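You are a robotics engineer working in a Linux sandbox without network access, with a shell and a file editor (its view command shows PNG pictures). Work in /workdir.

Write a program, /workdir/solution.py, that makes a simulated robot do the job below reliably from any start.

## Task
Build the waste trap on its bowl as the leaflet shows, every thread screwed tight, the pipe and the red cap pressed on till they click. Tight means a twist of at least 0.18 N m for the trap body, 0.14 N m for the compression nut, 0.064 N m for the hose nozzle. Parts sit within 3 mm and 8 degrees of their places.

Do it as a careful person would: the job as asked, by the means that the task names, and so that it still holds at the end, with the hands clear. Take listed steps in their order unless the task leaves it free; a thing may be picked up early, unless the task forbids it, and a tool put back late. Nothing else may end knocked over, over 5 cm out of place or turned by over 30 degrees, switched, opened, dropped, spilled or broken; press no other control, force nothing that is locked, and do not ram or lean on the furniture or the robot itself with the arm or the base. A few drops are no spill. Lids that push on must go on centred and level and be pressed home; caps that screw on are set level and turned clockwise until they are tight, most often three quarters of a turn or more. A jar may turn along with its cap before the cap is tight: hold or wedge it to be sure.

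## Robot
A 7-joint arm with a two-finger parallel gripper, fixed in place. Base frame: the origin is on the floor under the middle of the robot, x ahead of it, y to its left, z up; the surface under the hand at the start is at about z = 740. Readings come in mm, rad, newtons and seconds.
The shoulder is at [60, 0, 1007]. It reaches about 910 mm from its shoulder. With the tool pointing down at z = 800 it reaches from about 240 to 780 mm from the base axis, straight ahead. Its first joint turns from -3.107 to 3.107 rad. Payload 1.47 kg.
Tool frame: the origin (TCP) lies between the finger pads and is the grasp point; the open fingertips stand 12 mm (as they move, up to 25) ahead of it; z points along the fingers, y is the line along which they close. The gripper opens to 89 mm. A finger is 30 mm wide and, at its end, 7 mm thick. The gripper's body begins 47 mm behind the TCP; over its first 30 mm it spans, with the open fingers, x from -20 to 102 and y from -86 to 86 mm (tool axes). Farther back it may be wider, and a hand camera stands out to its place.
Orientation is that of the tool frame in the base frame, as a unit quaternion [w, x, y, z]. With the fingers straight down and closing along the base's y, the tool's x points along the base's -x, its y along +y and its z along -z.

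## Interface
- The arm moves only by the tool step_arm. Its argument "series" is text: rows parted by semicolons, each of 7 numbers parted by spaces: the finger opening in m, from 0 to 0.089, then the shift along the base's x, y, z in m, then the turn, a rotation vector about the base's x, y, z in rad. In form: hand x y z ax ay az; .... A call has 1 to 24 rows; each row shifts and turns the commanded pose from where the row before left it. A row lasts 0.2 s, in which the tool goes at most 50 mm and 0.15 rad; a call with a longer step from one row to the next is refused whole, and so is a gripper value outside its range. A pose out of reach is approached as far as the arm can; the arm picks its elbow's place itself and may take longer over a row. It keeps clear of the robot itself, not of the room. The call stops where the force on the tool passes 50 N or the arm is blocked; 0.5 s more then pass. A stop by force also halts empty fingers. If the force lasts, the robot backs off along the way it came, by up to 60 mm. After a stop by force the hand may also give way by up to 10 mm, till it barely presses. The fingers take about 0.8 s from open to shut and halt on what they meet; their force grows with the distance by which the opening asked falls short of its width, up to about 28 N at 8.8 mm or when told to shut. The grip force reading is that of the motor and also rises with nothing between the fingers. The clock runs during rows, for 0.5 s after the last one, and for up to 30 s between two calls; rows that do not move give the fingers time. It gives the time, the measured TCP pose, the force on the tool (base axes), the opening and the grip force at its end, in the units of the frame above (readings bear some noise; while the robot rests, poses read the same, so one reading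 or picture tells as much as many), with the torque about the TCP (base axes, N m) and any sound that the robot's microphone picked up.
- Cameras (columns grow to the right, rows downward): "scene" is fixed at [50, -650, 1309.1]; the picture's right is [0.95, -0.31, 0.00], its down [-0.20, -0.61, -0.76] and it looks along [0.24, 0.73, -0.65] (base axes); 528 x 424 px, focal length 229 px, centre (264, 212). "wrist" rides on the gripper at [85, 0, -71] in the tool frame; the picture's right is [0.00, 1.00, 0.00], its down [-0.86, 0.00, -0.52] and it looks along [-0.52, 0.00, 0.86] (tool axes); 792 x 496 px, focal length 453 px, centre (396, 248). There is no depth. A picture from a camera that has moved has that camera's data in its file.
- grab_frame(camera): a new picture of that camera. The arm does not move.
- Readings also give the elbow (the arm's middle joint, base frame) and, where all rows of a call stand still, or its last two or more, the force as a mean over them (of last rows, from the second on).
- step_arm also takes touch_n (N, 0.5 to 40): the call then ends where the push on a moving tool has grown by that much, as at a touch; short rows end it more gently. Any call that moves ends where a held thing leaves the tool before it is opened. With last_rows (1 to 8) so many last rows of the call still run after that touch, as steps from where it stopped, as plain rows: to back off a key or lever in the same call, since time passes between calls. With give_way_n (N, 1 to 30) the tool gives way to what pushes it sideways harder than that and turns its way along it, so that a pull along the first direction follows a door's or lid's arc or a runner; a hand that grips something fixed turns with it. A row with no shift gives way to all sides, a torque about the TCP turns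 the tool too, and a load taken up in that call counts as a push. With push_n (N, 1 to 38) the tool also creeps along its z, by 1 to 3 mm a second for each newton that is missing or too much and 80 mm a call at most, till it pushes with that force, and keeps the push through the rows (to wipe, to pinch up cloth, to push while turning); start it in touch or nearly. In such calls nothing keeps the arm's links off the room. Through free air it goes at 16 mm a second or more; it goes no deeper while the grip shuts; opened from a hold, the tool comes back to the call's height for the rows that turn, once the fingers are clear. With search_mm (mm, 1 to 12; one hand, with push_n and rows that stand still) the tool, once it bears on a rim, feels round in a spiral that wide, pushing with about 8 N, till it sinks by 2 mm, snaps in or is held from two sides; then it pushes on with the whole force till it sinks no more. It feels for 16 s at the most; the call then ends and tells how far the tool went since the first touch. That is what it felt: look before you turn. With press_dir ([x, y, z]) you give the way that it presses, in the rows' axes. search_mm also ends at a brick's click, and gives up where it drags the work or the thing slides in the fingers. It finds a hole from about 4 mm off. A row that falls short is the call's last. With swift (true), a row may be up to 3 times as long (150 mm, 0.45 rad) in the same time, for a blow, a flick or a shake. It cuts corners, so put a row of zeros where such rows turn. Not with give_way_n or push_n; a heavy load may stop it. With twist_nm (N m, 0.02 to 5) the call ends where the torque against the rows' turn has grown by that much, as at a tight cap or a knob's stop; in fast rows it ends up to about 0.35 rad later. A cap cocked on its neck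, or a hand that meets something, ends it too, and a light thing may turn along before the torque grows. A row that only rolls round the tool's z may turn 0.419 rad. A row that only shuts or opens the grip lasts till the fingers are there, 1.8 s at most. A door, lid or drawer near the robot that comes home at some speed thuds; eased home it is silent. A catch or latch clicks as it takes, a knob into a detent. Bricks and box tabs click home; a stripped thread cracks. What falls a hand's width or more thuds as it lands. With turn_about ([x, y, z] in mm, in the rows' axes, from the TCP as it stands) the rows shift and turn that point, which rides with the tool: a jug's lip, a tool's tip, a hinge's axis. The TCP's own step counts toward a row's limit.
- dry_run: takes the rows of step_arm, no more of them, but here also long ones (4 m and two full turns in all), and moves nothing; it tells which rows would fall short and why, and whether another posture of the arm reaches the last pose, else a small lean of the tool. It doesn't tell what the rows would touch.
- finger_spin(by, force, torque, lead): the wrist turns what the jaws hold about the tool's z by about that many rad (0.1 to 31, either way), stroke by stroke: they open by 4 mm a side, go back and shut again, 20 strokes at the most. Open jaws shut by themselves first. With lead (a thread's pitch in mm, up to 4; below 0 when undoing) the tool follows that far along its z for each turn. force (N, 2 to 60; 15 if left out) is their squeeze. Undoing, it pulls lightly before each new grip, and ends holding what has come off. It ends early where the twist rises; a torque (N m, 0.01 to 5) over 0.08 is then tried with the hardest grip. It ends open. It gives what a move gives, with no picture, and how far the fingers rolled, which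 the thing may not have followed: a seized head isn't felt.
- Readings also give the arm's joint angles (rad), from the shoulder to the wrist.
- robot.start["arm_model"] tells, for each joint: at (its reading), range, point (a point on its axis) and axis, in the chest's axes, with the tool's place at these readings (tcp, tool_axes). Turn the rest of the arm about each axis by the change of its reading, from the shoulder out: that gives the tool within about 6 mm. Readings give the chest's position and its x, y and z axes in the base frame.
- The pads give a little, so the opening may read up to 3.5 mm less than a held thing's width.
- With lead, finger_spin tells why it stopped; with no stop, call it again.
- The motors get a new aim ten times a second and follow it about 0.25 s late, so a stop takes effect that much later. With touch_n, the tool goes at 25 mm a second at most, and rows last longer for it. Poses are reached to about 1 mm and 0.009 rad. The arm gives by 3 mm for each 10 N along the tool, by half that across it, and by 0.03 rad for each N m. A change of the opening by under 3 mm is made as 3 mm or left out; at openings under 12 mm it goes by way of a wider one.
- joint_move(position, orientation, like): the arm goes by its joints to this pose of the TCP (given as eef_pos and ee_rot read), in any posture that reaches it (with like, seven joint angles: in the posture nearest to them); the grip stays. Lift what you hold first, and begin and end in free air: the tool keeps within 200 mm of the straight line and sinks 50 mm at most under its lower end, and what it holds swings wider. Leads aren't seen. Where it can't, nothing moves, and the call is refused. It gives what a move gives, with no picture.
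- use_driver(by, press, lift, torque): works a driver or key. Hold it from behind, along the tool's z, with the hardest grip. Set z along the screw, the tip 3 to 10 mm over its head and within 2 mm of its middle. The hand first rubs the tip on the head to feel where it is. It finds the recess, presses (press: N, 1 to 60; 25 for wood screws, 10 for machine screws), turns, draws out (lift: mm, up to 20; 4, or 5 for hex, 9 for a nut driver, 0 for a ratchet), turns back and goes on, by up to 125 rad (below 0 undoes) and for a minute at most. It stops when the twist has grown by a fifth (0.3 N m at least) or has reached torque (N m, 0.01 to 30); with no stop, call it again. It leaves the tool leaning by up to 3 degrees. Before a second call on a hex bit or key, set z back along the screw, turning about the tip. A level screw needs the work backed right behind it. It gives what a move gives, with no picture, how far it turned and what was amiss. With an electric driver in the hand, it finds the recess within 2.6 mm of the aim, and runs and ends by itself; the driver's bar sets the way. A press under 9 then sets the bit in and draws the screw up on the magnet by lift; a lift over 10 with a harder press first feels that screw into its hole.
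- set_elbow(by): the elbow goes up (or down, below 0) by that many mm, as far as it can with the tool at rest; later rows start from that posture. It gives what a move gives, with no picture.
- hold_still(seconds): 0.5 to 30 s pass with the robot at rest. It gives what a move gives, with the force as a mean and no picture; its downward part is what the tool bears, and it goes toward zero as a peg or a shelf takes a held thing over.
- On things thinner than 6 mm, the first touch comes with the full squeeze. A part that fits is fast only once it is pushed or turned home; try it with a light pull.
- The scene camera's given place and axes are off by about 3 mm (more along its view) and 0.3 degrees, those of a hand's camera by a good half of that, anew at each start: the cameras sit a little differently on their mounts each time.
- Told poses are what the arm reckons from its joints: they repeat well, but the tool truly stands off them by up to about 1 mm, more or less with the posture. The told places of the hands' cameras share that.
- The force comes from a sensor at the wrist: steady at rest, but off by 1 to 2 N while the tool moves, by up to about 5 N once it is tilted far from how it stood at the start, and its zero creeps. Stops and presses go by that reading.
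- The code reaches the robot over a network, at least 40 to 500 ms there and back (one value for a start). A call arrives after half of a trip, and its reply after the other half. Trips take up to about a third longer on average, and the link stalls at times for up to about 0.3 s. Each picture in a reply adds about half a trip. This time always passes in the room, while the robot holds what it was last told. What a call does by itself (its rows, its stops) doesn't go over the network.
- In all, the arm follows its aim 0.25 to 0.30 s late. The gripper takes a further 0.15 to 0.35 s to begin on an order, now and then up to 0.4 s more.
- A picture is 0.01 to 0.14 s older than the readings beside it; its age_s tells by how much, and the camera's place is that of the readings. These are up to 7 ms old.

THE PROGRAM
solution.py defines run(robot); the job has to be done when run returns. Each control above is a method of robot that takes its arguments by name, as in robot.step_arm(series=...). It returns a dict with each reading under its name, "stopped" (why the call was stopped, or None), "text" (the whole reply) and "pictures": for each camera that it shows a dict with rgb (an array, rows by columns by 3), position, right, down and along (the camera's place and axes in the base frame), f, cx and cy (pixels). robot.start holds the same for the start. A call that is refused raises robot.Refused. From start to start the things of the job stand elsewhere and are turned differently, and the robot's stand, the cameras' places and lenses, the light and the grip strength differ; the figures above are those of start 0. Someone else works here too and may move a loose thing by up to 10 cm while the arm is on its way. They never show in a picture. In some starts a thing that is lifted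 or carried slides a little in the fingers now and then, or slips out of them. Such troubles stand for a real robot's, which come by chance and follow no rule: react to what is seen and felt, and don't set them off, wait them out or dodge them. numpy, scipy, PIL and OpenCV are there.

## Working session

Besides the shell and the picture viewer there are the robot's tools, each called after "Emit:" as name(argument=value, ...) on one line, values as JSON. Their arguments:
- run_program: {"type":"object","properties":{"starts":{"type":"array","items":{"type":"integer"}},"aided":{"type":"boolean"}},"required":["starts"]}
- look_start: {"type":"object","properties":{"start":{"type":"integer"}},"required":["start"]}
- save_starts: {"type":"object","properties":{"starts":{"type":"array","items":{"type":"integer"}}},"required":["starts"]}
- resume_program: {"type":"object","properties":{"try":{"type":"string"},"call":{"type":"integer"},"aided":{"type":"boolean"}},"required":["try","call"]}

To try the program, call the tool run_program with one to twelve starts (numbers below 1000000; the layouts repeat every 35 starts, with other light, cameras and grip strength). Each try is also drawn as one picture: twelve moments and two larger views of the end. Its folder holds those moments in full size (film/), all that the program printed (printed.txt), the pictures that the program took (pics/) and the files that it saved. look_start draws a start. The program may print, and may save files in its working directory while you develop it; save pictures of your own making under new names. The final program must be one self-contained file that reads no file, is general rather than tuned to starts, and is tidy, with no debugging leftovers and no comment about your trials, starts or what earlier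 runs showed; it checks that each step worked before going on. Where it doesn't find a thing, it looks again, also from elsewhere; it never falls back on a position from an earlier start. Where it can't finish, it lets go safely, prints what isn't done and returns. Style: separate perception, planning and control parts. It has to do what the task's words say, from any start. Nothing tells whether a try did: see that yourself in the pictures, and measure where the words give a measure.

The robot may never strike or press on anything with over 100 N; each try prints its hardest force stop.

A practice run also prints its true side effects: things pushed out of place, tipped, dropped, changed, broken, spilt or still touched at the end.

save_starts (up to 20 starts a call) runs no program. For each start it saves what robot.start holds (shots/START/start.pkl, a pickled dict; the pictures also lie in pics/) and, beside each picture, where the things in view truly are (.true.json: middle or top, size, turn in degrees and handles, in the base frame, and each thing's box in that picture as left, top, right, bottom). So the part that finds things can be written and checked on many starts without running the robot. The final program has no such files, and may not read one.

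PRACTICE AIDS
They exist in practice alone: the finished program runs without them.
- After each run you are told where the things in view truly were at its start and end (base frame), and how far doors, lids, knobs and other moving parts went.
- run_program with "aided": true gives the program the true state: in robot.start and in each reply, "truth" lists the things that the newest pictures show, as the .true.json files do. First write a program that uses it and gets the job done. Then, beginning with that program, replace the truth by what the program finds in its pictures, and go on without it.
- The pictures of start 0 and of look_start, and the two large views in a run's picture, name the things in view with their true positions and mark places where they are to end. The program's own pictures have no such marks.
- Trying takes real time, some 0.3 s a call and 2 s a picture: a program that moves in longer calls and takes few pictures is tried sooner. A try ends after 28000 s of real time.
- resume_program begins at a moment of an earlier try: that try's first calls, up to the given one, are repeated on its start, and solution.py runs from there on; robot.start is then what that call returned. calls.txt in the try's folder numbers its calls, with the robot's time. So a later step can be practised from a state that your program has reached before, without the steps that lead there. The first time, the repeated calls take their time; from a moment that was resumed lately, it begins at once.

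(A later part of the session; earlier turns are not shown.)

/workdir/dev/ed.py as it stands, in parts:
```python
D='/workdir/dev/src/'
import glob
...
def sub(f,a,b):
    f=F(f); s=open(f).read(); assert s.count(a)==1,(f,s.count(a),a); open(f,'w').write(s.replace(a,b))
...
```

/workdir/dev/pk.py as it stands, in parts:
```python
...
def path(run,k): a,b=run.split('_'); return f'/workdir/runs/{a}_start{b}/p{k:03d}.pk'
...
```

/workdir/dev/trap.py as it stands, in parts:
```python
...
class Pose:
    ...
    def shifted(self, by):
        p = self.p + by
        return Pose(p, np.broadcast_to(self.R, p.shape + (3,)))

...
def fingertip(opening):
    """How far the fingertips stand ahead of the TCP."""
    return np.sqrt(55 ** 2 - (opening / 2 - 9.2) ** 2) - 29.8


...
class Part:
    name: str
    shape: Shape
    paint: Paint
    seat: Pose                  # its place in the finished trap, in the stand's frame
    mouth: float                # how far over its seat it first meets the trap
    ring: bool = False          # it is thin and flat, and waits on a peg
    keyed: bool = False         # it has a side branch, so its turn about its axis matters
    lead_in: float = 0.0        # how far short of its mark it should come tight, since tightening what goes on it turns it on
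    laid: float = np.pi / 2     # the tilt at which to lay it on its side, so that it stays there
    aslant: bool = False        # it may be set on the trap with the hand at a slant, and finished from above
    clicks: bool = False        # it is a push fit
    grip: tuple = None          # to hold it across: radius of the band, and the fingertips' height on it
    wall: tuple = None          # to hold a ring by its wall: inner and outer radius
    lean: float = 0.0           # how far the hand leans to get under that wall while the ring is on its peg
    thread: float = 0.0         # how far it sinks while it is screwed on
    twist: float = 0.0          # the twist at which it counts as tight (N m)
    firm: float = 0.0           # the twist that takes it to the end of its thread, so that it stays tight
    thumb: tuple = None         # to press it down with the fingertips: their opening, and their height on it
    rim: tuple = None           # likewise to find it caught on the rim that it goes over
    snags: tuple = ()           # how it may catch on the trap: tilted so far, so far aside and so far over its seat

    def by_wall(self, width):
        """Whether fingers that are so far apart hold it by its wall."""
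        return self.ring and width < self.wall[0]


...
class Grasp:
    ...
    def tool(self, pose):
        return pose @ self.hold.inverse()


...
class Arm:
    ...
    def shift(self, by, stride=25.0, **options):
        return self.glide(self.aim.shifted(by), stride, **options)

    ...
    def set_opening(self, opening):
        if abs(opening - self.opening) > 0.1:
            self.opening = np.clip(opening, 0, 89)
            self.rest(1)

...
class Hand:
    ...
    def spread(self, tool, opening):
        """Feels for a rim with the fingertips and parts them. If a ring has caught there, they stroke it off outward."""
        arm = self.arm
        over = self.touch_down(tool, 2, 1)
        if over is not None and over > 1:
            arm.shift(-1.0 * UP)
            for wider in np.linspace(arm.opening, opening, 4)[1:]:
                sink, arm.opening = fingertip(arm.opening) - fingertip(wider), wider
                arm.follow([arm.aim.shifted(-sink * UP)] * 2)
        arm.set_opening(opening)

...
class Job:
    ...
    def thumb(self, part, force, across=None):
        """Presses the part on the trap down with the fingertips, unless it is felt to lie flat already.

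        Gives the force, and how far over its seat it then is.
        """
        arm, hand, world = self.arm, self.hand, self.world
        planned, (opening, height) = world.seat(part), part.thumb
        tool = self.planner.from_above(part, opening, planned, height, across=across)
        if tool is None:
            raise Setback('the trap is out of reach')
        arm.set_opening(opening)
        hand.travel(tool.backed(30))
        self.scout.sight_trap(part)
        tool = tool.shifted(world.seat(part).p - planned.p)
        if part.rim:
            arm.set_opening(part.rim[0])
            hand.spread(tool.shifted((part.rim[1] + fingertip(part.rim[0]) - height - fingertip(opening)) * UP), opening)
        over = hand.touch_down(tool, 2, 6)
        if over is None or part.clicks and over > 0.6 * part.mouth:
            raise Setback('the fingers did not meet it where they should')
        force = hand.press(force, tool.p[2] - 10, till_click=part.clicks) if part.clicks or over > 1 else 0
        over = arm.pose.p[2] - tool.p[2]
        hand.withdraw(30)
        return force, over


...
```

```bash
cd /workdir; cat > /tmp/e2.py <<'E'
import sys; sys.path.insert(0,'/workdir/dev')
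from ed import *
sub('60',"""            arm.set_opening(part.rim[0])
            hand.spread(tool.shifted((part.rim[1] + fingertip(part.rim[0]) - height - fingertip(opening)) * UP), opening)
""","""            narrow, level = part.rim
            arm.set_opening(narrow)
            hand.spread(tool.shifted((level + fingertip(narrow) - height - fingertip(opening)) * UP), opening)
""")
sub('50',"arm.shift(-1.0 * UP)","arm.shift(-UP)")
sub('15',"# likewise to find it caught on the rim that it goes over","# likewise, to feel whether it has caught on the rim that it goes over")
E
python3 /tmp/e2.py; cat dev/src/20_vision.py dev/src/24_layout.py
```

```text
# ======================================================================================
# Perception
# ======================================================================================

class Lens:
    """What has been learnt about the hand camera: how it truly sits, and its colour cast."""

    # log(red / green) and log(blue / green) of each paint but black
    HUES = np.array([(-0.18, 0.14), (0.16, -0.30), (0.02, -0.05), (-0.13, -0.11), (-0.34, 0.42), (0.74, -0.13), (0.37, -0.23)])

    def __init__(self):
        self.mount = Pose()
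        self.cast = np.zeros(2)
        self.offsets = []

    def place(self, frame, tool):
        """The camera's told place, less the steady offset by which it differs from the arm's own reckoning."""
        axes = np.column_stack([frame['right'], frame['down'], frame['along']])
        self.offsets.append(frame['position'] - tool.apply(CAMERA.p))
        return Pose(frame['position'] - np.median(self.offsets, 0), Rotation.from_matrix(axes).as_matrix())

    def paints(self, hues):
        return np.argmin([np.sum((hues - self.cast - hue) ** 2, -1) for hue in self.HUES], 0)

    def balance(self, pictures):
        """Takes the cast from the table and the boards."""
        hues = np.concatenate([picture.hues[picture.free][::20] for picture in pictures])
        for _ in range(3):
            paints = self.paints(hues)
            found = [np.median(hues[paints == p], 0) - self.HUES[p] for p in (Paint.CLOTH, Paint.WOOD) if np.any(paints == p)]
            self.cast = np.mean(found, 0) if found else self.cast


class Picture:
    """One frame of the hand camera, with its geometry. The fingers are masked out, and so is a load (a shape in the tool frame)."""

    def __init__(self, frame, lens, tool, opening, load=None):
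        self.told = lens.place(frame, tool)
        self.lens, self.tool, self.f, self.opening = lens, self.told @ CAMERA.inverse(), frame['f'], opening
        self.centre = np.array([frame['cx'], frame['cy']]) - 0.5
        self.size = np.array(frame['rgb'].shape[1::-1])
        self.tones = cv2.GaussianBlur(np.log(frame['rgb'].astype(np.float32) + 12), (0, 0), 0.7)
        self.camera = self.told @ lens.mount
        hidden = np.zeros(self.size[::-1], np.uint8)
        for piece in fingers(round(opening)).pieces + (load.pieces if load else ()):
            corners = np.clip(self.project(tool.apply(piece.cloud(8))), -1e4, 1e4)
            cv2.fillConvexPoly(hidden, cv2.convexHull(corners.astype(np.int32)), 1)
        self.free = cv2.dilate(hidden, np.ones((11, 11), np.uint8)) == 0
        self.painted = functools.lru_cache(maxsize=None)(self.painted)

    @property
    def hues(self):
        return cv2.GaussianBlur(self.tones[..., [0, 2]] - self.tones[..., [1]], (0, 0), 0.7)

    def paints(self):
        return self.lens.paints(self.hues).astype(np.uint8)

    def painted(self, paint):
        """Where the picture has this paint. Thin rings blur, so they are also told by contrast."""
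        if paint not in (Paint.BLACK, Paint.BLUE):
            return self.paints == paint
        width = np.ones((int(12 * self.f / (self.camera.p[2] - TABLE)) | 1,) * 2, np.uint8)
        hues, light = (self.hues - self.lens.cast).astype(np.float32), self.tones.max(-1)
        if paint == Paint.BLUE:
            blue = hues[..., 1] - hues[..., 0]
            return (self.paints == paint) | (blue > 0.15) & (cv2.morphologyEx(blue, cv2.MORPH_TOPHAT, width) > 0.25)
        dip, dark = cv2.morphologyEx(light, cv2.MORPH_BLACKHAT, width), light < np.percentile(light[self.free], 60) - 0.45
        off_green = cv2.morphologyEx(hues[..., 0] + hues[..., 1] / 2, cv2.MORPH_TOPHAT, width) > 0.1
        return ((dip > 0.2) | off_green) & dark & (self.paints == Paint.GREY) | (dip > 0.6) & (self.paints == Paint.WOOD)

    def project(self, points):
        local = self.camera.local(points)
        return self.centre + self.f * local[..., :2] / np.maximum(local[..., 2:], 1e-3)

    def rays(self, pixels):
        flat = (np.asarray(pixels, float) - self.centre) / self.f
        return unit(np.concatenate([flat, np.ones_like(flat[..., :1])], -1) @ self.camera.R.T)

    def on_level(self, pixels, height):
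        rays = self.rays(pixels)
        return self.camera.p + rays * (height - self.camera.p[2]) / np.minimum(rays[..., 2:], -1e-3)

    def frames(self, pixels):
        return np.all((pixels >= 3) & (pixels < self.size - 3), -1)

    def shows(self, pixels):
        """Whether pixels lie in the frame and clear of the fingers."""
        at = np.clip(np.round(pixels), 0, self.size - 1).astype(int)
        return self.frames(pixels) & self.free[at[..., 1], at[..., 0]]

    @staticmethod
    def sample(image, pixels):
        pixels = pixels.astype(np.float32)
        return cv2.remap(image, pixels[..., 0], pixels[..., 1], cv2.INTER_LINEAR, borderMode=cv2.BORDER_REPLICATE)


def edge_spacing(picture, pose):
    return max(1.0, 4 * np.linalg.norm(pose.p - picture.camera.p) / picture.f)


def in_sight(points, eye, covers):
    """Which points none of some things hides from an eye."""
    seen = np.ones(len(points), bool)
    for shape, pose in covers:
        seen &= ~shape.hides(pose.local(points), pose.local(eye))
    return seen


def match_edges(picture, shape, pose, reach, covers, masked):
    """Pairs the edges that the shape should show with edges in the picture, within reach (pixels).

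    Gives the points (base frame), their normals in the picture, how far along these the picture's
    edge lies, and how clear it is (0 to 1).
    """
    eye = picture.camera.p
    points, tangents, _ = shape.edges(pose.local(eye), edge_spacing(picture, pose))
    points, tangents = pose.apply(points), tangents @ pose.R.T
    pixels = picture.project(points)
    keep = (picture.shows(pixels) if masked else picture.frames(pixels)) & in_sight(points, eye, covers)
    points, pixels = points[keep], pixels[keep]
    if not len(points):
        return points, pixels, np.zeros(0), np.zeros(0)
    along = unit(picture.project(points + 0.1 * tangents[keep]) - pixels)
    normals = np.column_stack([along[:, 1], -along[:, 0]])
    offsets = np.arange(-np.ceil(reach) - 1.5, np.ceil(reach) + 1.6, 0.5)
    line = pixels[:, None] + offsets[:, None] * normals[:, None]
    tones = sum(picture.sample(picture.tones, line + s * along[:, None]) for s in (-1.2, 0, 1.2)) / 3
    slope = tones[:, 2:] - tones[:, :-2]
    grey = slope.mean(-1, keepdims=True)
    strength = np.sqrt(grey[..., 0] ** 2 + 4 * np.sum((slope - grey) ** 2, -1))
    left, middle, right = strength[:, :-2], strength[:, 1:-1], strength[:, 2:]
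    offsets = offsets[2:-2]
    clear = middle ** 2 / (middle ** 2 + 0.05 ** 2)
    merit = ((middle >= left) & (middle > right)) * clear * middle ** 0.4 * np.exp(-(offsets / reach) ** 2)
    rows, best = np.arange(len(points)), merit.argmax(1)
    left, middle, right = left[rows, best], middle[rows, best], right[rows, best]
    fine = np.clip(0.25 * (right - left) / np.maximum(2 * middle - left - right, 1e-6), -0.3, 0.3)
    return points, normals, offsets[best] + fine, clear[rows, best] * (merit[rows, best] > 0)


def edge_gradients(picture, points, normals):
    """How far each edge moves along its normal (pixels) for each mm that its point moves."""
    local = picture.camera.local(points)
    depth = local[:, 2:]
    return picture.f / depth * np.hstack([normals, -np.sum(normals * local[:, :2], 1, keepdims=True) / depth]) @ picture.camera.R.T


def edge_equations(picture, shape, pose, reach, covers, masked=True):
    """Rows for a least-squares step of the pose (shift, turn) and of the camera, with misses and weights."""
    points, normals, miss, clear = match_edges(picture, shape, pose, reach, covers, masked)
    pull = edge_gradients(picture, points, normals)
    own = pull @ picture.camera.R
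    rows = np.hstack([pull, np.cross(points - pose.p, pull), -own, -np.cross(picture.camera.local(points), own)])
    return rows, miss, clear / (1 + (2 * miss / reach) ** 2)


def doubt(shifts, turns, axes=np.eye(3)):
    """How firmly a fit keeps to its guess, given how far that may be off along and about some axes."""
    return block_diag(*(axes @ np.diag(1 / np.square(spread)) @ axes.T for spread in (shifts, turns)))


def fit_step(pose, guess, firmness, rows, miss, weight):
    """One least-squares step of a pose."""
    drift = np.r_[pose.p - guess.p, turn_vector(pose.R @ guess.R.T)]
    step = np.linalg.solve(rows.T @ (rows * weight[:, None]) + firmness, rows.T @ (weight * miss) - firmness @ drift)
    return Pose(pose.p + step[:3], turn(step[3:]) @ pose.R)


def refine(shape, guess, pictures, firmness, reaches=(10, 7, 5, 3, 2, 1.5), covers=()):
    """Fits a shape's edges to pictures. Gives its pose and the share of its edges that were found."""
    pose, sharpness = guess, 0.0
    for reach in reaches:
        found = [edge_equations(picture, shape, pose, reach, covers) for picture in pictures]
        rows, miss, weight = (np.concatenate(column) for column in zip(*found))
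        if len(miss) < 10:
            return pose, 0.0
        pose, sharpness = fit_step(pose, guess, firmness, rows[:, :6], miss, weight / reach ** 2), weight.mean()
    return pose, sharpness


class PadOutline:
    """The far edge and the end of each open finger pad in the tool frame, as the hand camera sees them."""

    def __init__(self, opening):
        self.corner = np.array([-15.7, opening / 2 + 0.7, fingertip(opening) - 0.9])

    def edges(self, eye, spacing):
        runs = [(self.corner + length * along, along) for along in (X, -UP) for length in np.arange(5, 25, spacing / 2)]
        points, tangents = np.array(runs).swapaxes(0, 1)
        return np.vstack([points, points * [1, -1, 1]]), np.vstack([tangents, tangents]), None


def calibrate(lens, pictures, slabs, opening):
    """Finds how the hand camera truly sits, from the finger pads near by and from slabs on the table far off.

    slabs are pairs of shape and pose; they are given back with their poses mended.
    """
    count, start = len(slabs), [pose for _, pose in slabs]
    firmness = 1 / np.r_[np.tile([20, 20, 0.7, 1e-5, 1e-5, 0.05], count), 2, 2, 2, 0.004, 0.004, 0.004] ** 2
    for reach in (12, 8, 6, 4, 3, 2, 1.5, 1.5):
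        drift = [np.r_[pose.p - first.p, 0, 0, 0] for (_, pose), first in zip(slabs, start)]
        left, right = np.diag(firmness), -firmness * np.concatenate([*drift, lens.mount.p, turn_vector(lens.mount.R)])
        for picture in pictures:
            for k, (shape, pose) in enumerate([*slabs, (PadOutline(opening), picture.tool)]):
                rows, miss, weight = edge_equations(picture, shape, pose, reach, (), masked=k < count)
                wide = np.zeros((len(rows), len(firmness)))
                wide[:, 6 * k:6 * k + 6], wide[:, -6:] = rows[:, :6], rows[:, 6:]
                left += wide.T @ (wide * weight[:, None]) / reach ** 2
                right += wide.T @ (weight * miss) / reach ** 2
        steps = np.linalg.solve(left, right).reshape(-1, 6)
        slabs = [(shape, Pose(pose.p + step[:3], turn(step[3:]) @ pose.R)) for (shape, pose), step in zip(slabs, steps)]
        lens.mount = lens.mount @ Pose(steps[-1, :3], turn(steps[-1, 3:]))
        for picture in pictures:
            picture.camera = picture.told @ lens.mount
    return slabs


class Ground:
    """The paints of some pictures, laid out on a level grid at one height."""

    CELL = 4.0

    def __init__(self, pictures, height, centre, reach):
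        ticks = np.arange(-reach, reach + 1, self.CELL)
        self.points = np.stack(np.meshgrid(centre[0] + ticks, centre[1] + ticks, [height]), -1)[:, :, 0]
        self.votes = np.zeros((len(Paint), len(ticks), len(ticks)), np.float32)
        for picture in pictures:
            pixels = picture.project(self.points)
            rows, columns = np.nonzero(picture.shows(pixels))
            u, v = np.round(pixels[rows, columns]).astype(int).T
            self.votes[picture.paints[v, u], rows, columns] += 1
        self.seen = self.votes.any(0)

    def share(self, *paints):
        return self.votes[list(paints)].sum(0) / np.maximum(self.votes.sum(0), 1)

    def match(self, slab, signs, yaws):
        """Lays a slab where the signs are most positive inside it and negative around it. Gives pose and score."""
        ticks = self.CELL * np.arange(-int(slab.radius / self.CELL) - 30, int(slab.radius / self.CELL) + 31)
        grid = np.stack(np.meshgrid(ticks, ticks, [SLAB / 2]), -1)[:, :, 0]
        best = None, -1.0
        for yaw in yaws:
            distance = slab.distance(grid @ yawed(yaw))
            inside, around = distance < 0, (distance >= 0) & (distance < 20)
            scores = cv2.filter2D(signs.astype(np.float32), -1, inside / inside.sum() - around / around.sum(),
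                                  borderType=cv2.BORDER_CONSTANT) / 2
            if scores.max() > best[1]:
                best = Pose([*self.points.reshape(-1, 3)[scores.argmax(), :2], TABLE], yawed(yaw)), scores.max()
        return best


ON_TABLE = doubt((6, 6, 0.01), (1e-4, 1e-4, 0.06))


def find_boards(pictures, ground):
    """The parts boards and their pegs, as pairs of shape and pose."""
    signs, found = ground.share(Paint.WOOD) - ground.share(Paint.CLOTH), []
    for _ in range(2):
        pose, score = ground.match(BOARD, signs, deg(np.arange(0, 180, 4)))
        if score < 0.45:
            break
        pose = refine(BOARD, pose, pictures, ON_TABLE)[0]
        signs[BOARD.distance(pose.local(ground.points)) < 10] = 0
        options = [(pegs, pose @ Pose(R=yawed(yaw))) for pegs in (TRAP_PEGS, INLET_PEGS) for yaw in (0, np.pi)]
        found += [(BOARD, pose), max(options, key=lambda option: refine(*option, pictures, 20 * ON_TABLE, (3, 2, 1.5))[1])]
    return found


def find_stand(pictures, ground, branches):
    """The pose of the bowl's stand, with x toward its lug, or None.

    The square plate leaves four choices; the lug and the branches (points in the stand's frame) decide.
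    """
    signs = ground.share(Paint.GREEN) - ground.share(Paint.CLOTH, Paint.WOOD)
    pose, score = ground.match(PLATE, signs, deg(np.arange(0, 90, 4)))
    if score < 0.3:
        return None
    pose = refine(PLATE, pose, pictures, ON_TABLE, (14, 10, 7, 5, 3, 2))[0]
    points = np.vstack([Block((40, 50), (-5, 5), (28, 28.1)).cloud(1), *branches])

    def greyness(option):
        votes = []
        for picture in pictures:
            pixels = picture.project(option.apply(points[~BOWL.hides(points, option.local(picture.camera.p))]))
            u, v = np.round(pixels[picture.shows(pixels)]).astype(int).T
            votes.extend(picture.paints[v, u] == Paint.GREY)
        return (np.sum(votes) + 1) / (len(votes) + 2)

    return max((pose @ Pose(R=yawed(k * np.pi / 2)) for k in range(4)), key=greyness)


def find_table(ground, slabs):
    """The corners of the table top, as far as it has been seen."""
    top = ground.share(Paint.CLOTH) > 0.3
    for shape, pose in slabs:
        top |= shape.distance(pose.local(ground.points)) < 10
    labels, count = ndimage.label(ndimage.binary_opening(top, iterations=2))
    largest = labels == 1 + np.argmax(np.bincount(labels.ravel(), minlength=2)[1:])
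    if not count:
        return None
    return cv2.convexHull(cv2.boxPoints(cv2.minAreaRect(ground.points[largest, :2].astype(np.float32))))[:, 0]


def inside_by(outline, points):
    """How far points lie inside a convex, counter-clockwise outline."""
    along = unit(np.roll(outline, -1, 0) - outline)
    inward = np.column_stack([-along[:, 1], along[:, 0]])
    return np.min(points[..., :2] @ inward.T - np.sum(outline * inward, 1), -1)


def find_leaflet(pictures, ground, outline):
    """The pose of the leaflet, from the patch of table that it hides, or None."""
    hidden = ground.share(Paint.CLOTH, Paint.WOOD) < 0.01
    signs = np.where(hidden, 1, -1) * (ground.seen & (inside_by(outline, ground.points) > 0))
    pose, score = ground.match(Shape(Block((-210, 210), (-96.5, 96.5), (0, SLAB))), signs, deg(np.arange(0, 180, 4)))
    if score < 0.3:
        return None
    if pose.local(np.zeros(3))[1] > 0:
        pose = pose @ Pose(R=yawed(np.pi))
    return refine(LEAF, pose, pictures, ON_TABLE, (20, 14, 10, 7, 5, 3))[0]
```

```bash
cd /workdir; cat dev/src/26_parts.py dev/src/30_chain.py
```

```text
class Evidence:
    """Where a picture speaks for (+1) or against (-1) a part being there, and where it can't tell (0)."""

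    def __init__(self, picture, part, world):
        self.picture, self.part = picture, part
        painted = picture.painted(part.paint)
        open_to_trap = ~self.blind(world.tower())
        if part.ring:       # the trap has none of a ring's paint, so a ring shows even in front of it
            open_to_trap |= cv2.dilate(painted.astype(np.uint8), np.ones((11, 11), np.uint8)) > 0
        known = picture.free & open_to_trap & ~self.blind(world.others(part), world.outline)
        murky = (picture.tones.max(-1) < np.log(50)) | (picture.paints == Paint.BROWN) & (part.paint == Paint.RED)
        self.signs = (np.where(painted, 1, np.where(murky, 0, -1)) * known).astype(np.float32)

    def blind(self, things, outline=None):
        """The pixels that show one of some things, or what lies beyond the table's outline."""
        picture = self.picture
        pixels = np.stack(np.meshgrid(*(np.arange(1.5, n, 4) for n in picture.size)), -1)
        eye, ends = picture.camera.p, picture.on_level(pixels, TABLE).reshape(-1, 3)
        blind = np.zeros(len(ends), bool) if outline is None else inside_by(outline, ends) < 4
        for shape, pose in things:
            near = np.linalg.norm(np.cross(pose.apply(shape.middle) - eye, unit(ends - eye)), axis=1) < shape.radius + 2
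            blind[near] |= shape.hides(pose.local(ends[near]), pose.local(eye))
        blind = cv2.dilate(blind.reshape(pixels.shape[:2]).astype(np.uint8), np.ones((3, 3), np.uint8))
        return cv2.resize(blind, tuple(picture.size), interpolation=cv2.INTER_NEAREST) > 0

    def field(self):
        """Distance from the painted patches (pixels, below 0 inside), its gradient, and the signs."""
        painted = cv2.medianBlur((self.signs > 0).astype(np.uint8), 3 if self.part.ring else 5)
        outside, inside = (np.minimum(cv2.distanceTransform(mask, cv2.DIST_L2, 5), 1e3) for mask in (1 - painted, painted))
        distance = cv2.GaussianBlur(outside - inside, (0, 0), 1.0)
        return np.dstack([distance, *np.gradient(distance)[::-1], np.abs(self.signs)])

    def outline_equations(self, pose, reach):
        """Rows, misses and weights that draw the part's outline onto the border of the paint."""
        picture = self.picture
        points = pose.apply(self.part.shape.outline(pose.local(picture.camera.p), 2 * edge_spacing(picture, pose)))
        points = points[picture.shows(picture.project(points))]
        if not len(points):
            return np.zeros((0, 6)), np.zeros(0), np.zeros(0)
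        pixels = picture.project(points)
        found = picture.sample(self.field, pixels[None])[0]
        distance, normals = found[:, 0], unit(found[:, 1:3])
        known = picture.sample(self.field, (pixels - (distance[:, None] - 2) * normals)[None])[0, :, 3]
        pull, reach = edge_gradients(picture, points, normals), reach * self.scale(pose.p)
        return np.hstack([pull, np.cross(points - pose.p, pull)]), -distance, known * found[:, 3] / (reach ** 2 + distance ** 2)

    def scale(self, point):
        """Pixels to the mm at a point."""
        return self.picture.f / max(self.picture.camera.local(point)[2], 30)

    def patch(self, pixel, cell, cells):
        """The signs round a pixel, averaged on a square grid of so many cells."""
        side = int(round(cell * cells))
        move = np.array([[1, 0, (side - 1) / 2 - pixel[0]], [0, 1, (side - 1) / 2 - pixel[1]]])
        return cv2.resize(cv2.warpAffine(self.signs, move, (side, side)), (cells, cells), interpolation=cv2.INTER_AREA)

    def stencils(self, poses, pixel, fineness):
        """For each pose, weights on a grid round a pixel: positive on the part, negative next to it."""
        shape = self.part.shape
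        spacing, cells = shape.radius / fineness, int(2.7 * fineness) + 6
        cell = spacing * self.scale(poses.apply([shape.middle])[:, 0].mean(0))
        pixels = self.picture.project(poses.apply(shape.cloud(0.8 * spacing)))
        at = np.clip(((pixels - pixel) / cell + cells / 2).astype(int), 0, cells - 1)
        masks = np.zeros((len(poses), cells, cells), np.uint8)
        masks[np.arange(len(poses))[:, None], at[..., 1], at[..., 0]] = 1
        rim = np.ones((2 * (fineness // 7) + 1,) * 2, np.uint8)
        around = np.array([cv2.dilate(mask, rim) for mask in masks]) - masks
        inner, outer = (m / np.maximum(m.sum((1, 2), keepdims=True), 1) for m in (masks, around))
        return ((inner - outer) / 2).astype(np.float32), cell

    def agreement(self, pose):
        """How well the part's outline at this pose agrees (-1 to 1), and the share of it that could be judged."""
        pixel = self.picture.project(pose.apply(self.part.shape.middle))
        if np.any(np.abs(pixel - self.picture.centre) > self.picture.size):
            return 0.0, 0.0
        (stencil,), cell = self.stencils(Pose.stack([pose]), pixel, 40)
        patch = self.patch(pixel, cell, len(stencil))
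        judged = np.sum(np.abs(stencil * patch))
        return np.sum(stencil * patch) / max(judged, 1e-6), judged

    def blobs(self):
        """Patches of the part's paint that are large enough: their middles and their reach, in pixels."""
        shape, mask = self.part.shape, (self.signs > 0).astype(np.uint8)
        scale = self.picture.f / (self.picture.camera.p[2] - TABLE)
        width = np.ones((int(3.5 * scale) + 1,) * 2, np.uint8)
        mask = cv2.morphologyEx(mask, cv2.MORPH_CLOSE if self.part.ring else cv2.MORPH_OPEN, width)
        boxes = cv2.connectedComponentsWithStats(mask)[2][1:]
        least = (shape.radius * scale) ** 2 * (0.25 if self.part.ring else 0.5)
        return [(np.array([x + w / 2, y + h / 2]) - 0.5, max(w, h) / 2) for x, y, w, h, area in boxes if area > least]

    def circles(self, pixel, reach, views):
        """Poses of a ring at any height and tilt, from ellipses through the paint at a blob; first those that fit all views best."""
        picture, radius = self.picture, np.mean(self.part.wall)
        depth = cv2.distanceTransform((self.signs > 0).astype(np.uint8), cv2.DIST_L2, 5)
        ridge = np.argwhere(depth > np.maximum(cv2.dilate(depth, None) - 0.5, 0))[:, ::-1]
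        rays = picture.rays(ridge[np.abs(ridge - pixel).max(1) < reach + 2])
        if len(rays) < 20:
            return []
        rings = circles_through(rays[np.random.default_rng(0).integers(len(rays), size=(4000, 5))], radius).shifted(picture.camera.p)
        rings = rings[np.abs(rings.p[:, 2] - TABLE - 100) < 110]
        lines = rings.apply(np.vstack([share * radius * heading(deg(np.arange(0, 360, 9))) for share in (1, 0.6)]))
        scores = np.zeros(len(rings))
        for view in views if len(rings) else ():
            apart = view.picture.sample(view.field, view.picture.project(lines))[..., 0] / view.scale(rings.p[0])
            scores += np.exp(-np.maximum(apart, 0) / 3) @ np.repeat([1, -0.5], 40) / 40 / len(views)
        kept = []
        for k in np.argsort(-scores)[:100]:
            pose = rings[k].backed(self.part.shape.height / 2)
            if scores[k] > 0.4 and not any(alike(self.part, pose, other, 0.2) for other in kept):
                kept.append(pose)
        return kept[:4]

    def guesses(self, pixel, reach):
        """Resting poses whose outline fits best at a blob, the best first."""
        shape, turns = self.part.shape, rest_turns(self.part)
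        points = shape.cloud(6) - shape.middle
        lift = -np.min(turns[:, 2] @ points.T, 1)
        found = []
        for floor in floors(self.part) if self.part.ring else [TABLE + SLAB / 2]:
            for first in range(0, len(turns), 200):
                R, heights = turns[first:first + 200], floor + lift[first:first + 200, None]
                poses = Pose(self.picture.on_level(pixel, heights) - R @ shape.middle, R)
                stencils, cell = self.stencils(poses, pixel, 14)
                slack = int(np.clip(reach / cell - 6, 6, 60))
                patch = self.patch(pixel, cell, stencils.shape[1] + 2 * slack)
                for k, stencil in enumerate(stencils):
                    _, score, _, at = cv2.minMaxLoc(cv2.matchTemplate(patch, stencil, cv2.TM_CCORR))
                    found.append((score, R[k], heights[k], pixel + (np.array(at) - slack) * cell))
        found.sort(key=lambda item: -item[0])
        kept = []
        for score, R, height, middle in found[:400]:
            columns = [0, 2] if self.part.keyed else [2]
            if score > 0.25 and all(np.abs(R - other.R)[:, columns].max() > 0.4 for other in kept):
                kept.append(Pose(self.picture.on_level(middle, height) - R @ shape.middle, R))
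        return kept[:12]


def circles_through(rays, radius):
    """For sets of five rays from the origin, the poses of the circles of a radius that meet them all."""
    x, y, z = np.moveaxis(rays, -1, 0)
    terms = np.linalg.svd(np.stack([x * x, 2 * x * y, 2 * x * z, y * y, 2 * y * z, z * z], -1))[2][:, -1]
    cones = terms[:, [[0, 1, 2], [1, 3, 4], [2, 4, 5]]]
    values, axes = np.linalg.eigh(-np.sign(np.linalg.det(cones))[:, None, None] * cones)
    real = (values[:, 0] < -1e-9) & (values[:, 1] > 1e-9)
    (low, middle, high), axes = values[real].T[..., None], axes[real]
    ahead = -np.sign(axes[:, 2:, 0]) * axes[:, :, 0] * np.sqrt((middle - low) / (high - low))
    aside = np.multiply.outer([1, -1], axes[:, :, 2] * np.sqrt((high - middle) / (high - low)))
    centres, normals = radius * (low * aside + high * ahead) / np.sqrt(-low * high), np.vstack(aside + ahead)
    normals *= np.sign(normals[:, 2:])
    return Pose(np.vstack(centres), turn(unit(np.cross(UP, normals)) * angle_between(UP, normals)[:, None]))


@functools.lru_cache(maxsize=None)
def rest_turns(part):
    """Rotations that cover all the ways in which a part may lie."""
    axes = []
    for tilt in deg(np.arange(0, 76 if part.ring else 181, 15)):
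        count = max(1, int(round(2 * np.pi * np.sin(tilt) / deg(15))))
        axes.extend(np.sin(tilt) * heading(2 * np.pi * np.arange(count) / count) + np.cos(tilt) * UP)
    rolls = yawed(deg(np.arange(0, 360, 18 if part.keyed else 360)))
    return np.concatenate([swing(UP, axis) @ rolls for axis in axes])


@dataclass
class Sighting:
    pose: Pose
    outline: float      # agreement of the outline with the paint
    sharpness: float    # share of the edges that were found
    merit: float        # for choosing among sightings of one part

    @property
    def good(self):
        return self.outline > 0.5 and self.sharpness > 0.25


ROUGH = doubt((15, 15, 10), (0.3, 0.3, 0.3))
CLOSE = doubt((2, 2, 2), (0.06, 0.06, 0.06))
SEATED = doubt((1.5, 1.5, 1), (0.01, 0.01, 0.06))
TURNING = doubt((0.3, 0.3, 0.3), (1e-4, 1e-4, 0.05))
LEVEL = doubt((4, 4, 0.4), (1e-4, 1e-4, 0.1))


def floors(part):
    """The heights at which a part may stand: table, board, and for a ring its peg."""
    return TABLE + np.array([0, SLAB, PEG] if part.ring else [0, SLAB])


def draw_in(guess, evidences, firmness):
    """Moves a rough guess till its outline lies on the border of the paint."""
    pose = guess
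    for reach in (6, 5, 4, 3, 2, 1.5, 1, 1):
        found = [evidence.outline_equations(pose, reach) for evidence in evidences]
        pose = fit_step(pose, guess, firmness, *(np.concatenate(column) for column in zip(*found)))
    return pose


def edge_support(shape, pose, pictures, covers):
    """How many of a shape's edges the pictures bear out, less those they don't, in lengths of its girth."""
    weights = np.concatenate([edge_equations(picture, shape, pose, 1.5, covers)[2] for picture in pictures])
    return np.sum(weights - 0.3) / sum(2 * np.pi * shape.radius / edge_spacing(picture, pose) for picture in pictures)


def appraise(part, guess, evidences, covers, firmness, reaches=(4, 3, 2, 1.5)):
    """Fits a part's edges from a close guess, and tells how well the pictures bear the result out."""
    pictures = [evidence.picture for evidence in evidences]
    pose, sharpness = refine(part.shape, guess, pictures, firmness, reaches, covers)
    agreement, judged = np.array([evidence.agreement(pose) for evidence in evidences]).T
    outline = np.sum(agreement * judged) / max(judged.sum(), 0.45 * len(evidences))
    return Sighting(pose, outline, sharpness, outline + 0.4 * edge_support(part.shape, pose, pictures, covers))


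def paint_share(part, pose, pictures, covers):
    """The share of a part's surface in view that has its paint."""
    shape, votes = part.shape, []
    for picture in pictures:
        eye = pose.local(picture.camera.p)
        points = shape.cloud(max(2, round(shape.radius / 12)))
        points = points + 0.3 * unit(eye - points)
        points = pose.apply(points[~shape.hides(points, eye)])
        pixels = picture.project(points[in_sight(points, picture.camera.p, covers)])
        u, v = np.round(pixels[picture.shows(pixels)]).astype(int).T
        votes.extend(picture.painted(part.paint)[v, u])
    return np.sum(votes) / (len(votes) + 10)


def sight_mounted(part, guess, pictures, tower):
    """Fits a part that is on the trap, where its outline doesn't stand out from a plain ground."""
    pose, sharpness = refine(part.shape, guess, pictures, doubt((2, 2, 2), (0.1, 0.1, 0.15)), (9, 6, 4, 3, 2, 1.5), tower)
    share = paint_share(part, pose, pictures, tower)
    if part.snags:      # a cocked ring has an arc in common with a seated one, so it also counts how much of it shows
        crest = pose.apply(np.mean(part.wall) * heading(deg(np.arange(0, 360, 5))) + part.shape.height * UP)
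        share *= 0.3 + np.mean([in_sight(crest, picture.camera.p, tower) for picture in pictures])
    return Sighting(pose, share, sharpness, share + 0.4 * edge_support(part.shape, pose, pictures, tower))


def alike(part, a, b, within):
    columns = [0, 2] if part.keyed else [2]
    return np.abs(a.R - b.R)[:, columns].max() < within and np.linalg.norm(a.p - b.p) < 40 * within


def sightings_from(part, guesses, evidences, covers, world):
    """Works rough guesses out. One that stands nearly on end is also tried squarely on each floor."""
    shape, drawn = part.shape, []
    for guess in guesses:
        pose = draw_in(guess, evidences, ROUGH)
        if not any(alike(part, pose, other, 0.08) for other in drawn):
            drawn.append(pose)
    found = [appraise(part, pose, evidences, covers, CLOSE) for pose in drawn]
    best = max(found, key=lambda sighting: sighting.outline, default=None)
    if best is not None and abs(best.pose.axis[2]) > 0.75 and part is not INLET:
        centre, points = best.pose.apply(shape.middle), best.pose.apply(shape.cloud(6))
        props = world.covers(part) if part.ring else world.obstacles(part)
        propped = world.from_slab_edges(points).min() < 3 or clearance(points, props) < 3
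        for floor, axis in itertools.product(floors(part), (UP,) if part.ring else (UP, -UP)):
            R = swing(best.pose.axis, axis) @ best.pose.R
            guess = Pose([*centre[:2], floor + shape.height / 2] - R @ shape.middle, R)
            found.append(appraise(part, draw_in(guess, evidences, LEVEL), evidences, covers, LEVEL))
            found[-1].merit += 0.05 if propped else 0.2
    for sighting in found:
        gap = world.gap(part, sighting.pose)
        sighting.merit -= 0.03 * max(abs(gap) - 2, 0) * (gap < 0 or not part.ring)
    return [sighting for sighting in found if sighting.good and -8 < world.gap(part, sighting.pose) < 25]


def search(part, pictures, world):
    """Looks for a loose part all over some pictures. Gives the best sighting, or None."""
    covers, last = world.covers(part), world.loose.get(part)
    evidences = [Evidence(picture, part, world) for picture in pictures]
    blobs = [(evidence, *blob) for evidence in evidences for blob in evidence.blobs()]

    def cut(evidence, pixel, reach):
        """How badly the frame, the fingers and other things cut into the view of a blob."""
        seen = np.abs(evidence.patch(pixel, max(reach, 8) / 3, 8)).mean()
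        return 1 - seen + 0.1 * np.linalg.norm(pixel - evidence.picture.centre) / evidence.picture.f

    done, sightings = [], []
    for evidence, pixel, reach in sorted(blobs, key=lambda blob: cut(*blob)):
        place = evidence.picture.on_level(pixel, TABLE + 25)
        if any(flat_distance(place, other) < part.shape.radius + 10 for other in done):
            continue
        done.append(place)
        views = sorted((e for e in evidences if e.picture.shows(e.picture.project(place))),
                       key=lambda e: cut(e, e.picture.project(place), reach))[:3] or [evidence]
        near = [(shape, pose) for shape, pose in covers if flat_distance(pose.p, place) < shape.radius + 120]
        known = [last] if last is not None and flat_distance(last.p, place) < 1.5 * part.shape.radius + 15 else []
        circles = evidence.circles(pixel, reach, views) if part.ring else []
        sightings += sightings_from(part, known + circles + evidence.guesses(pixel, reach), views, near, world)
    return max(sightings, key=lambda sighting: sighting.merit, default=None)


def read_hold(part, hold, tool, picture):
    """How a part truly sits in the fingers. Flat pads let it slide and turn between them, but no more."""
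    shape, last, sideways, by_wall = part.shape, tool @ hold, tool.R[:, 1], part.by_wall(picture.opening)
    along = last.axis if abs(sideways @ last.axis) < 0.7 else tool.axis
    axes = np.column_stack([unit(np.cross(sideways, along)), unit(sideways - along * (sideways @ along)), along])
    firmness = doubt((2, 1.5, 1.5), (0.1, 0.1, 0.1), axes) if by_wall else doubt((2.5, 0.25, 2), (0.005, 0.06, 0.1), axes)
    pads = tool.p + 18 * tool.axis

    def merit(fit):
        pose, sharpness = fit
        moved = np.linalg.norm(pose.apply(shape.middle) - last.apply(shape.middle)) + 20 * angle_between(pose.axis, last.axis)
        return sharpness + 0.5 * paint_share(part, pose, [picture], [(fingers(round(picture.opening)), tool)]) - 0.004 * moved

    def best_of(guesses):
        return max((refine(shape, guess, [picture], firmness, (10, 7, 5, 3, 2, 1.5)) for guess in guesses), key=merit)

    near = best_of(last.shifted(axes @ [x, 0, z]) for x, z in ((0, 0), (-3.5, 0), (3.5, 0), (0, -3.5), (0, 3.5)))
    slides = [last.turned(turn(angle * sideways), pads).shifted(tool.R @ [x, 0, z])
              for angle in deg([-24, -12, 0, 12, 24]) for x in (-8, -4, 0, 4, 8) for z in (-4, 0, 4, 8)]
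    slides += [last.turned(turn(angle * tool.R[:, 0]), pads) for angle in deg([-24, -16, -8, 8, 16, 24]) if by_wall]
    far = best_of(sorted(slides, key=lambda guess: -refine(shape, guess, [picture], firmness, (5,))[1])[:4])
    return tool.inverse() @ (far if merit(far) > merit(near) + 0.05 else near)[0]


# ======================================================================================
# Planning
# ======================================================================================

class Chain:
    """The arm's kinematics, for many postures at once."""

    JOINT_MARGIN = 0.07
    EASE = np.array([0, 0, 1.0, 0, 0.5, 0, 0])      # joints that are best kept near zero

    def __init__(self, start):
        model = start['arm_model']
        chest = Pose(start['chest position'], np.array(start['chest axes']).T)
        self.at = np.array(model['at'])
        self.low, self.high = np.array(model['range']).T
        self.points = chest.apply(model['point'])
        self.axes = unit(np.array(model['axis']) @ chest.R.T)
        tool_axes = Rotation.from_matrix(np.array(model['tool_axes']).T).as_matrix()
        self.tool = chest @ Pose(model['tcp'], tool_axes)
        self.shoulder = self.points[1]

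    def forward(self, q):
        """The tool's poses, and a point and the direction of each joint's axis."""
        q = np.atleast_2d(q)
        R, t = np.tile(np.eye(3), (len(q), 1, 1)), np.zeros((len(q), 3))
        points, axes = np.empty((len(q), 7, 3)), np.empty((len(q), 7, 3))
        for i, (point, axis) in enumerate(zip(self.points, self.axes)):
            points[:, i], axes[:, i] = R @ point + t, R @ axis
            cross = np.cross(np.eye(3), axis)
            angle = (q[:, i] - self.at[i])[:, None, None]
            R = R @ (np.eye(3) + np.sin(angle) * cross + (1 - np.cos(angle)) * (cross @ cross))
            t = points[:, i] - R @ point
        return Pose(t, R) @ self.tool, points, axes

    def seed(self, goals):
        """Elbow-up postures that face the goals, with the last joint rolled to suit."""
        q = np.tile([0, 0.4, 0, 1.7, 0, 1.0, 0], (len(goals), 1))
        q[:, 0] = bearing(goals.p - 200 * goals.axis - self.shoulder)
        have = self.forward(q)[0].R
        relative = np.swapaxes(have, 1, 2) @ goals.R
        q[:, 6] = np.arctan2(relative[:, 1, 0] - relative[:, 0, 1], relative[:, 0, 0] + relative[:, 1, 1])
        return q

    def solve(self, goals, q=None, rounds=30):
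        """Postures for a batch of tool poses, and which of them are truly reached.

        Without q the easiest posture is sought; with q, the one that follows on from it.
        """
        free = q is None
        q = self.seed(goals) if free else np.array(np.broadcast_to(q, (len(goals), 7)))
        for k in range(rounds + 1):
            tool, points, axes = self.forward(q)
            miss = np.hstack([(goals.p - tool.p) / 300, turn_vector(goals.R @ np.swapaxes(tool.R, 1, 2))])
            if k == rounds:
                break
            J = np.concatenate([np.cross(axes, tool.p[:, None] - points) / 300, axes], 2).swapaxes(1, 2)
            ease = -0.3 * self.EASE * q if free and k < rounds - 6 else np.zeros_like(q)
            wanted = miss - np.einsum('nij,nj->ni', J, ease)
            gram = J @ J.swapaxes(1, 2) + 0.002 * np.eye(6)
            step = ease + np.einsum('nij,ni->nj', J, np.linalg.solve(gram, wanted[..., None])[..., 0])
            q = q + step * np.minimum(1, 0.4 / np.maximum(np.abs(step).max(1, keepdims=True), 1e-9))
            q[:, :6] = np.clip(q[:, :6], self.low[:6], self.high[:6])
        if free:
            q[:, 6] = wrap(q[:, 6])
        inside = np.all((q > self.low + self.JOINT_MARGIN) & (q < self.high - self.JOINT_MARGIN), 1)
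        return q, inside & (np.abs(miss).max(1) < 0.002) & (self.stretch(points) < 0.99)

    def follow(self, tools, q):
        """The postures that the arm goes through along tool poses, or None if it falls short or has to swing a joint round."""
        postures = [q]
        for tool in tools:
            (q,), (reached,) = self.solve(Pose.stack([tool]), q, rounds=8)
            if not reached or np.abs(q - postures[-1]).max() > 0.7:
                return None
            postures.append(q)
        return np.array(postures[1:])

    def yielding(self, q):
        """The way in which the TCP yields to an upward force, for each mm that it rises."""
        tool, points, axes = self.forward(q)
        J = np.cross(axes[0], tool.p - points[0])
        return J.T @ J[:, 2] / (J[:, 2] @ J[:, 2])

    @staticmethod
    def stretch(points):
        """How far the wrist is from the shoulder, as a share of the most."""
        upper = np.linalg.norm(points[:, 3] - points[:, 1], axis=1)
        fore = np.linalg.norm(points[:, 4] - points[:, 3], axis=1)
        return np.linalg.norm(points[:, 4] - points[:, 1], axis=1) / (upper + fore)
```

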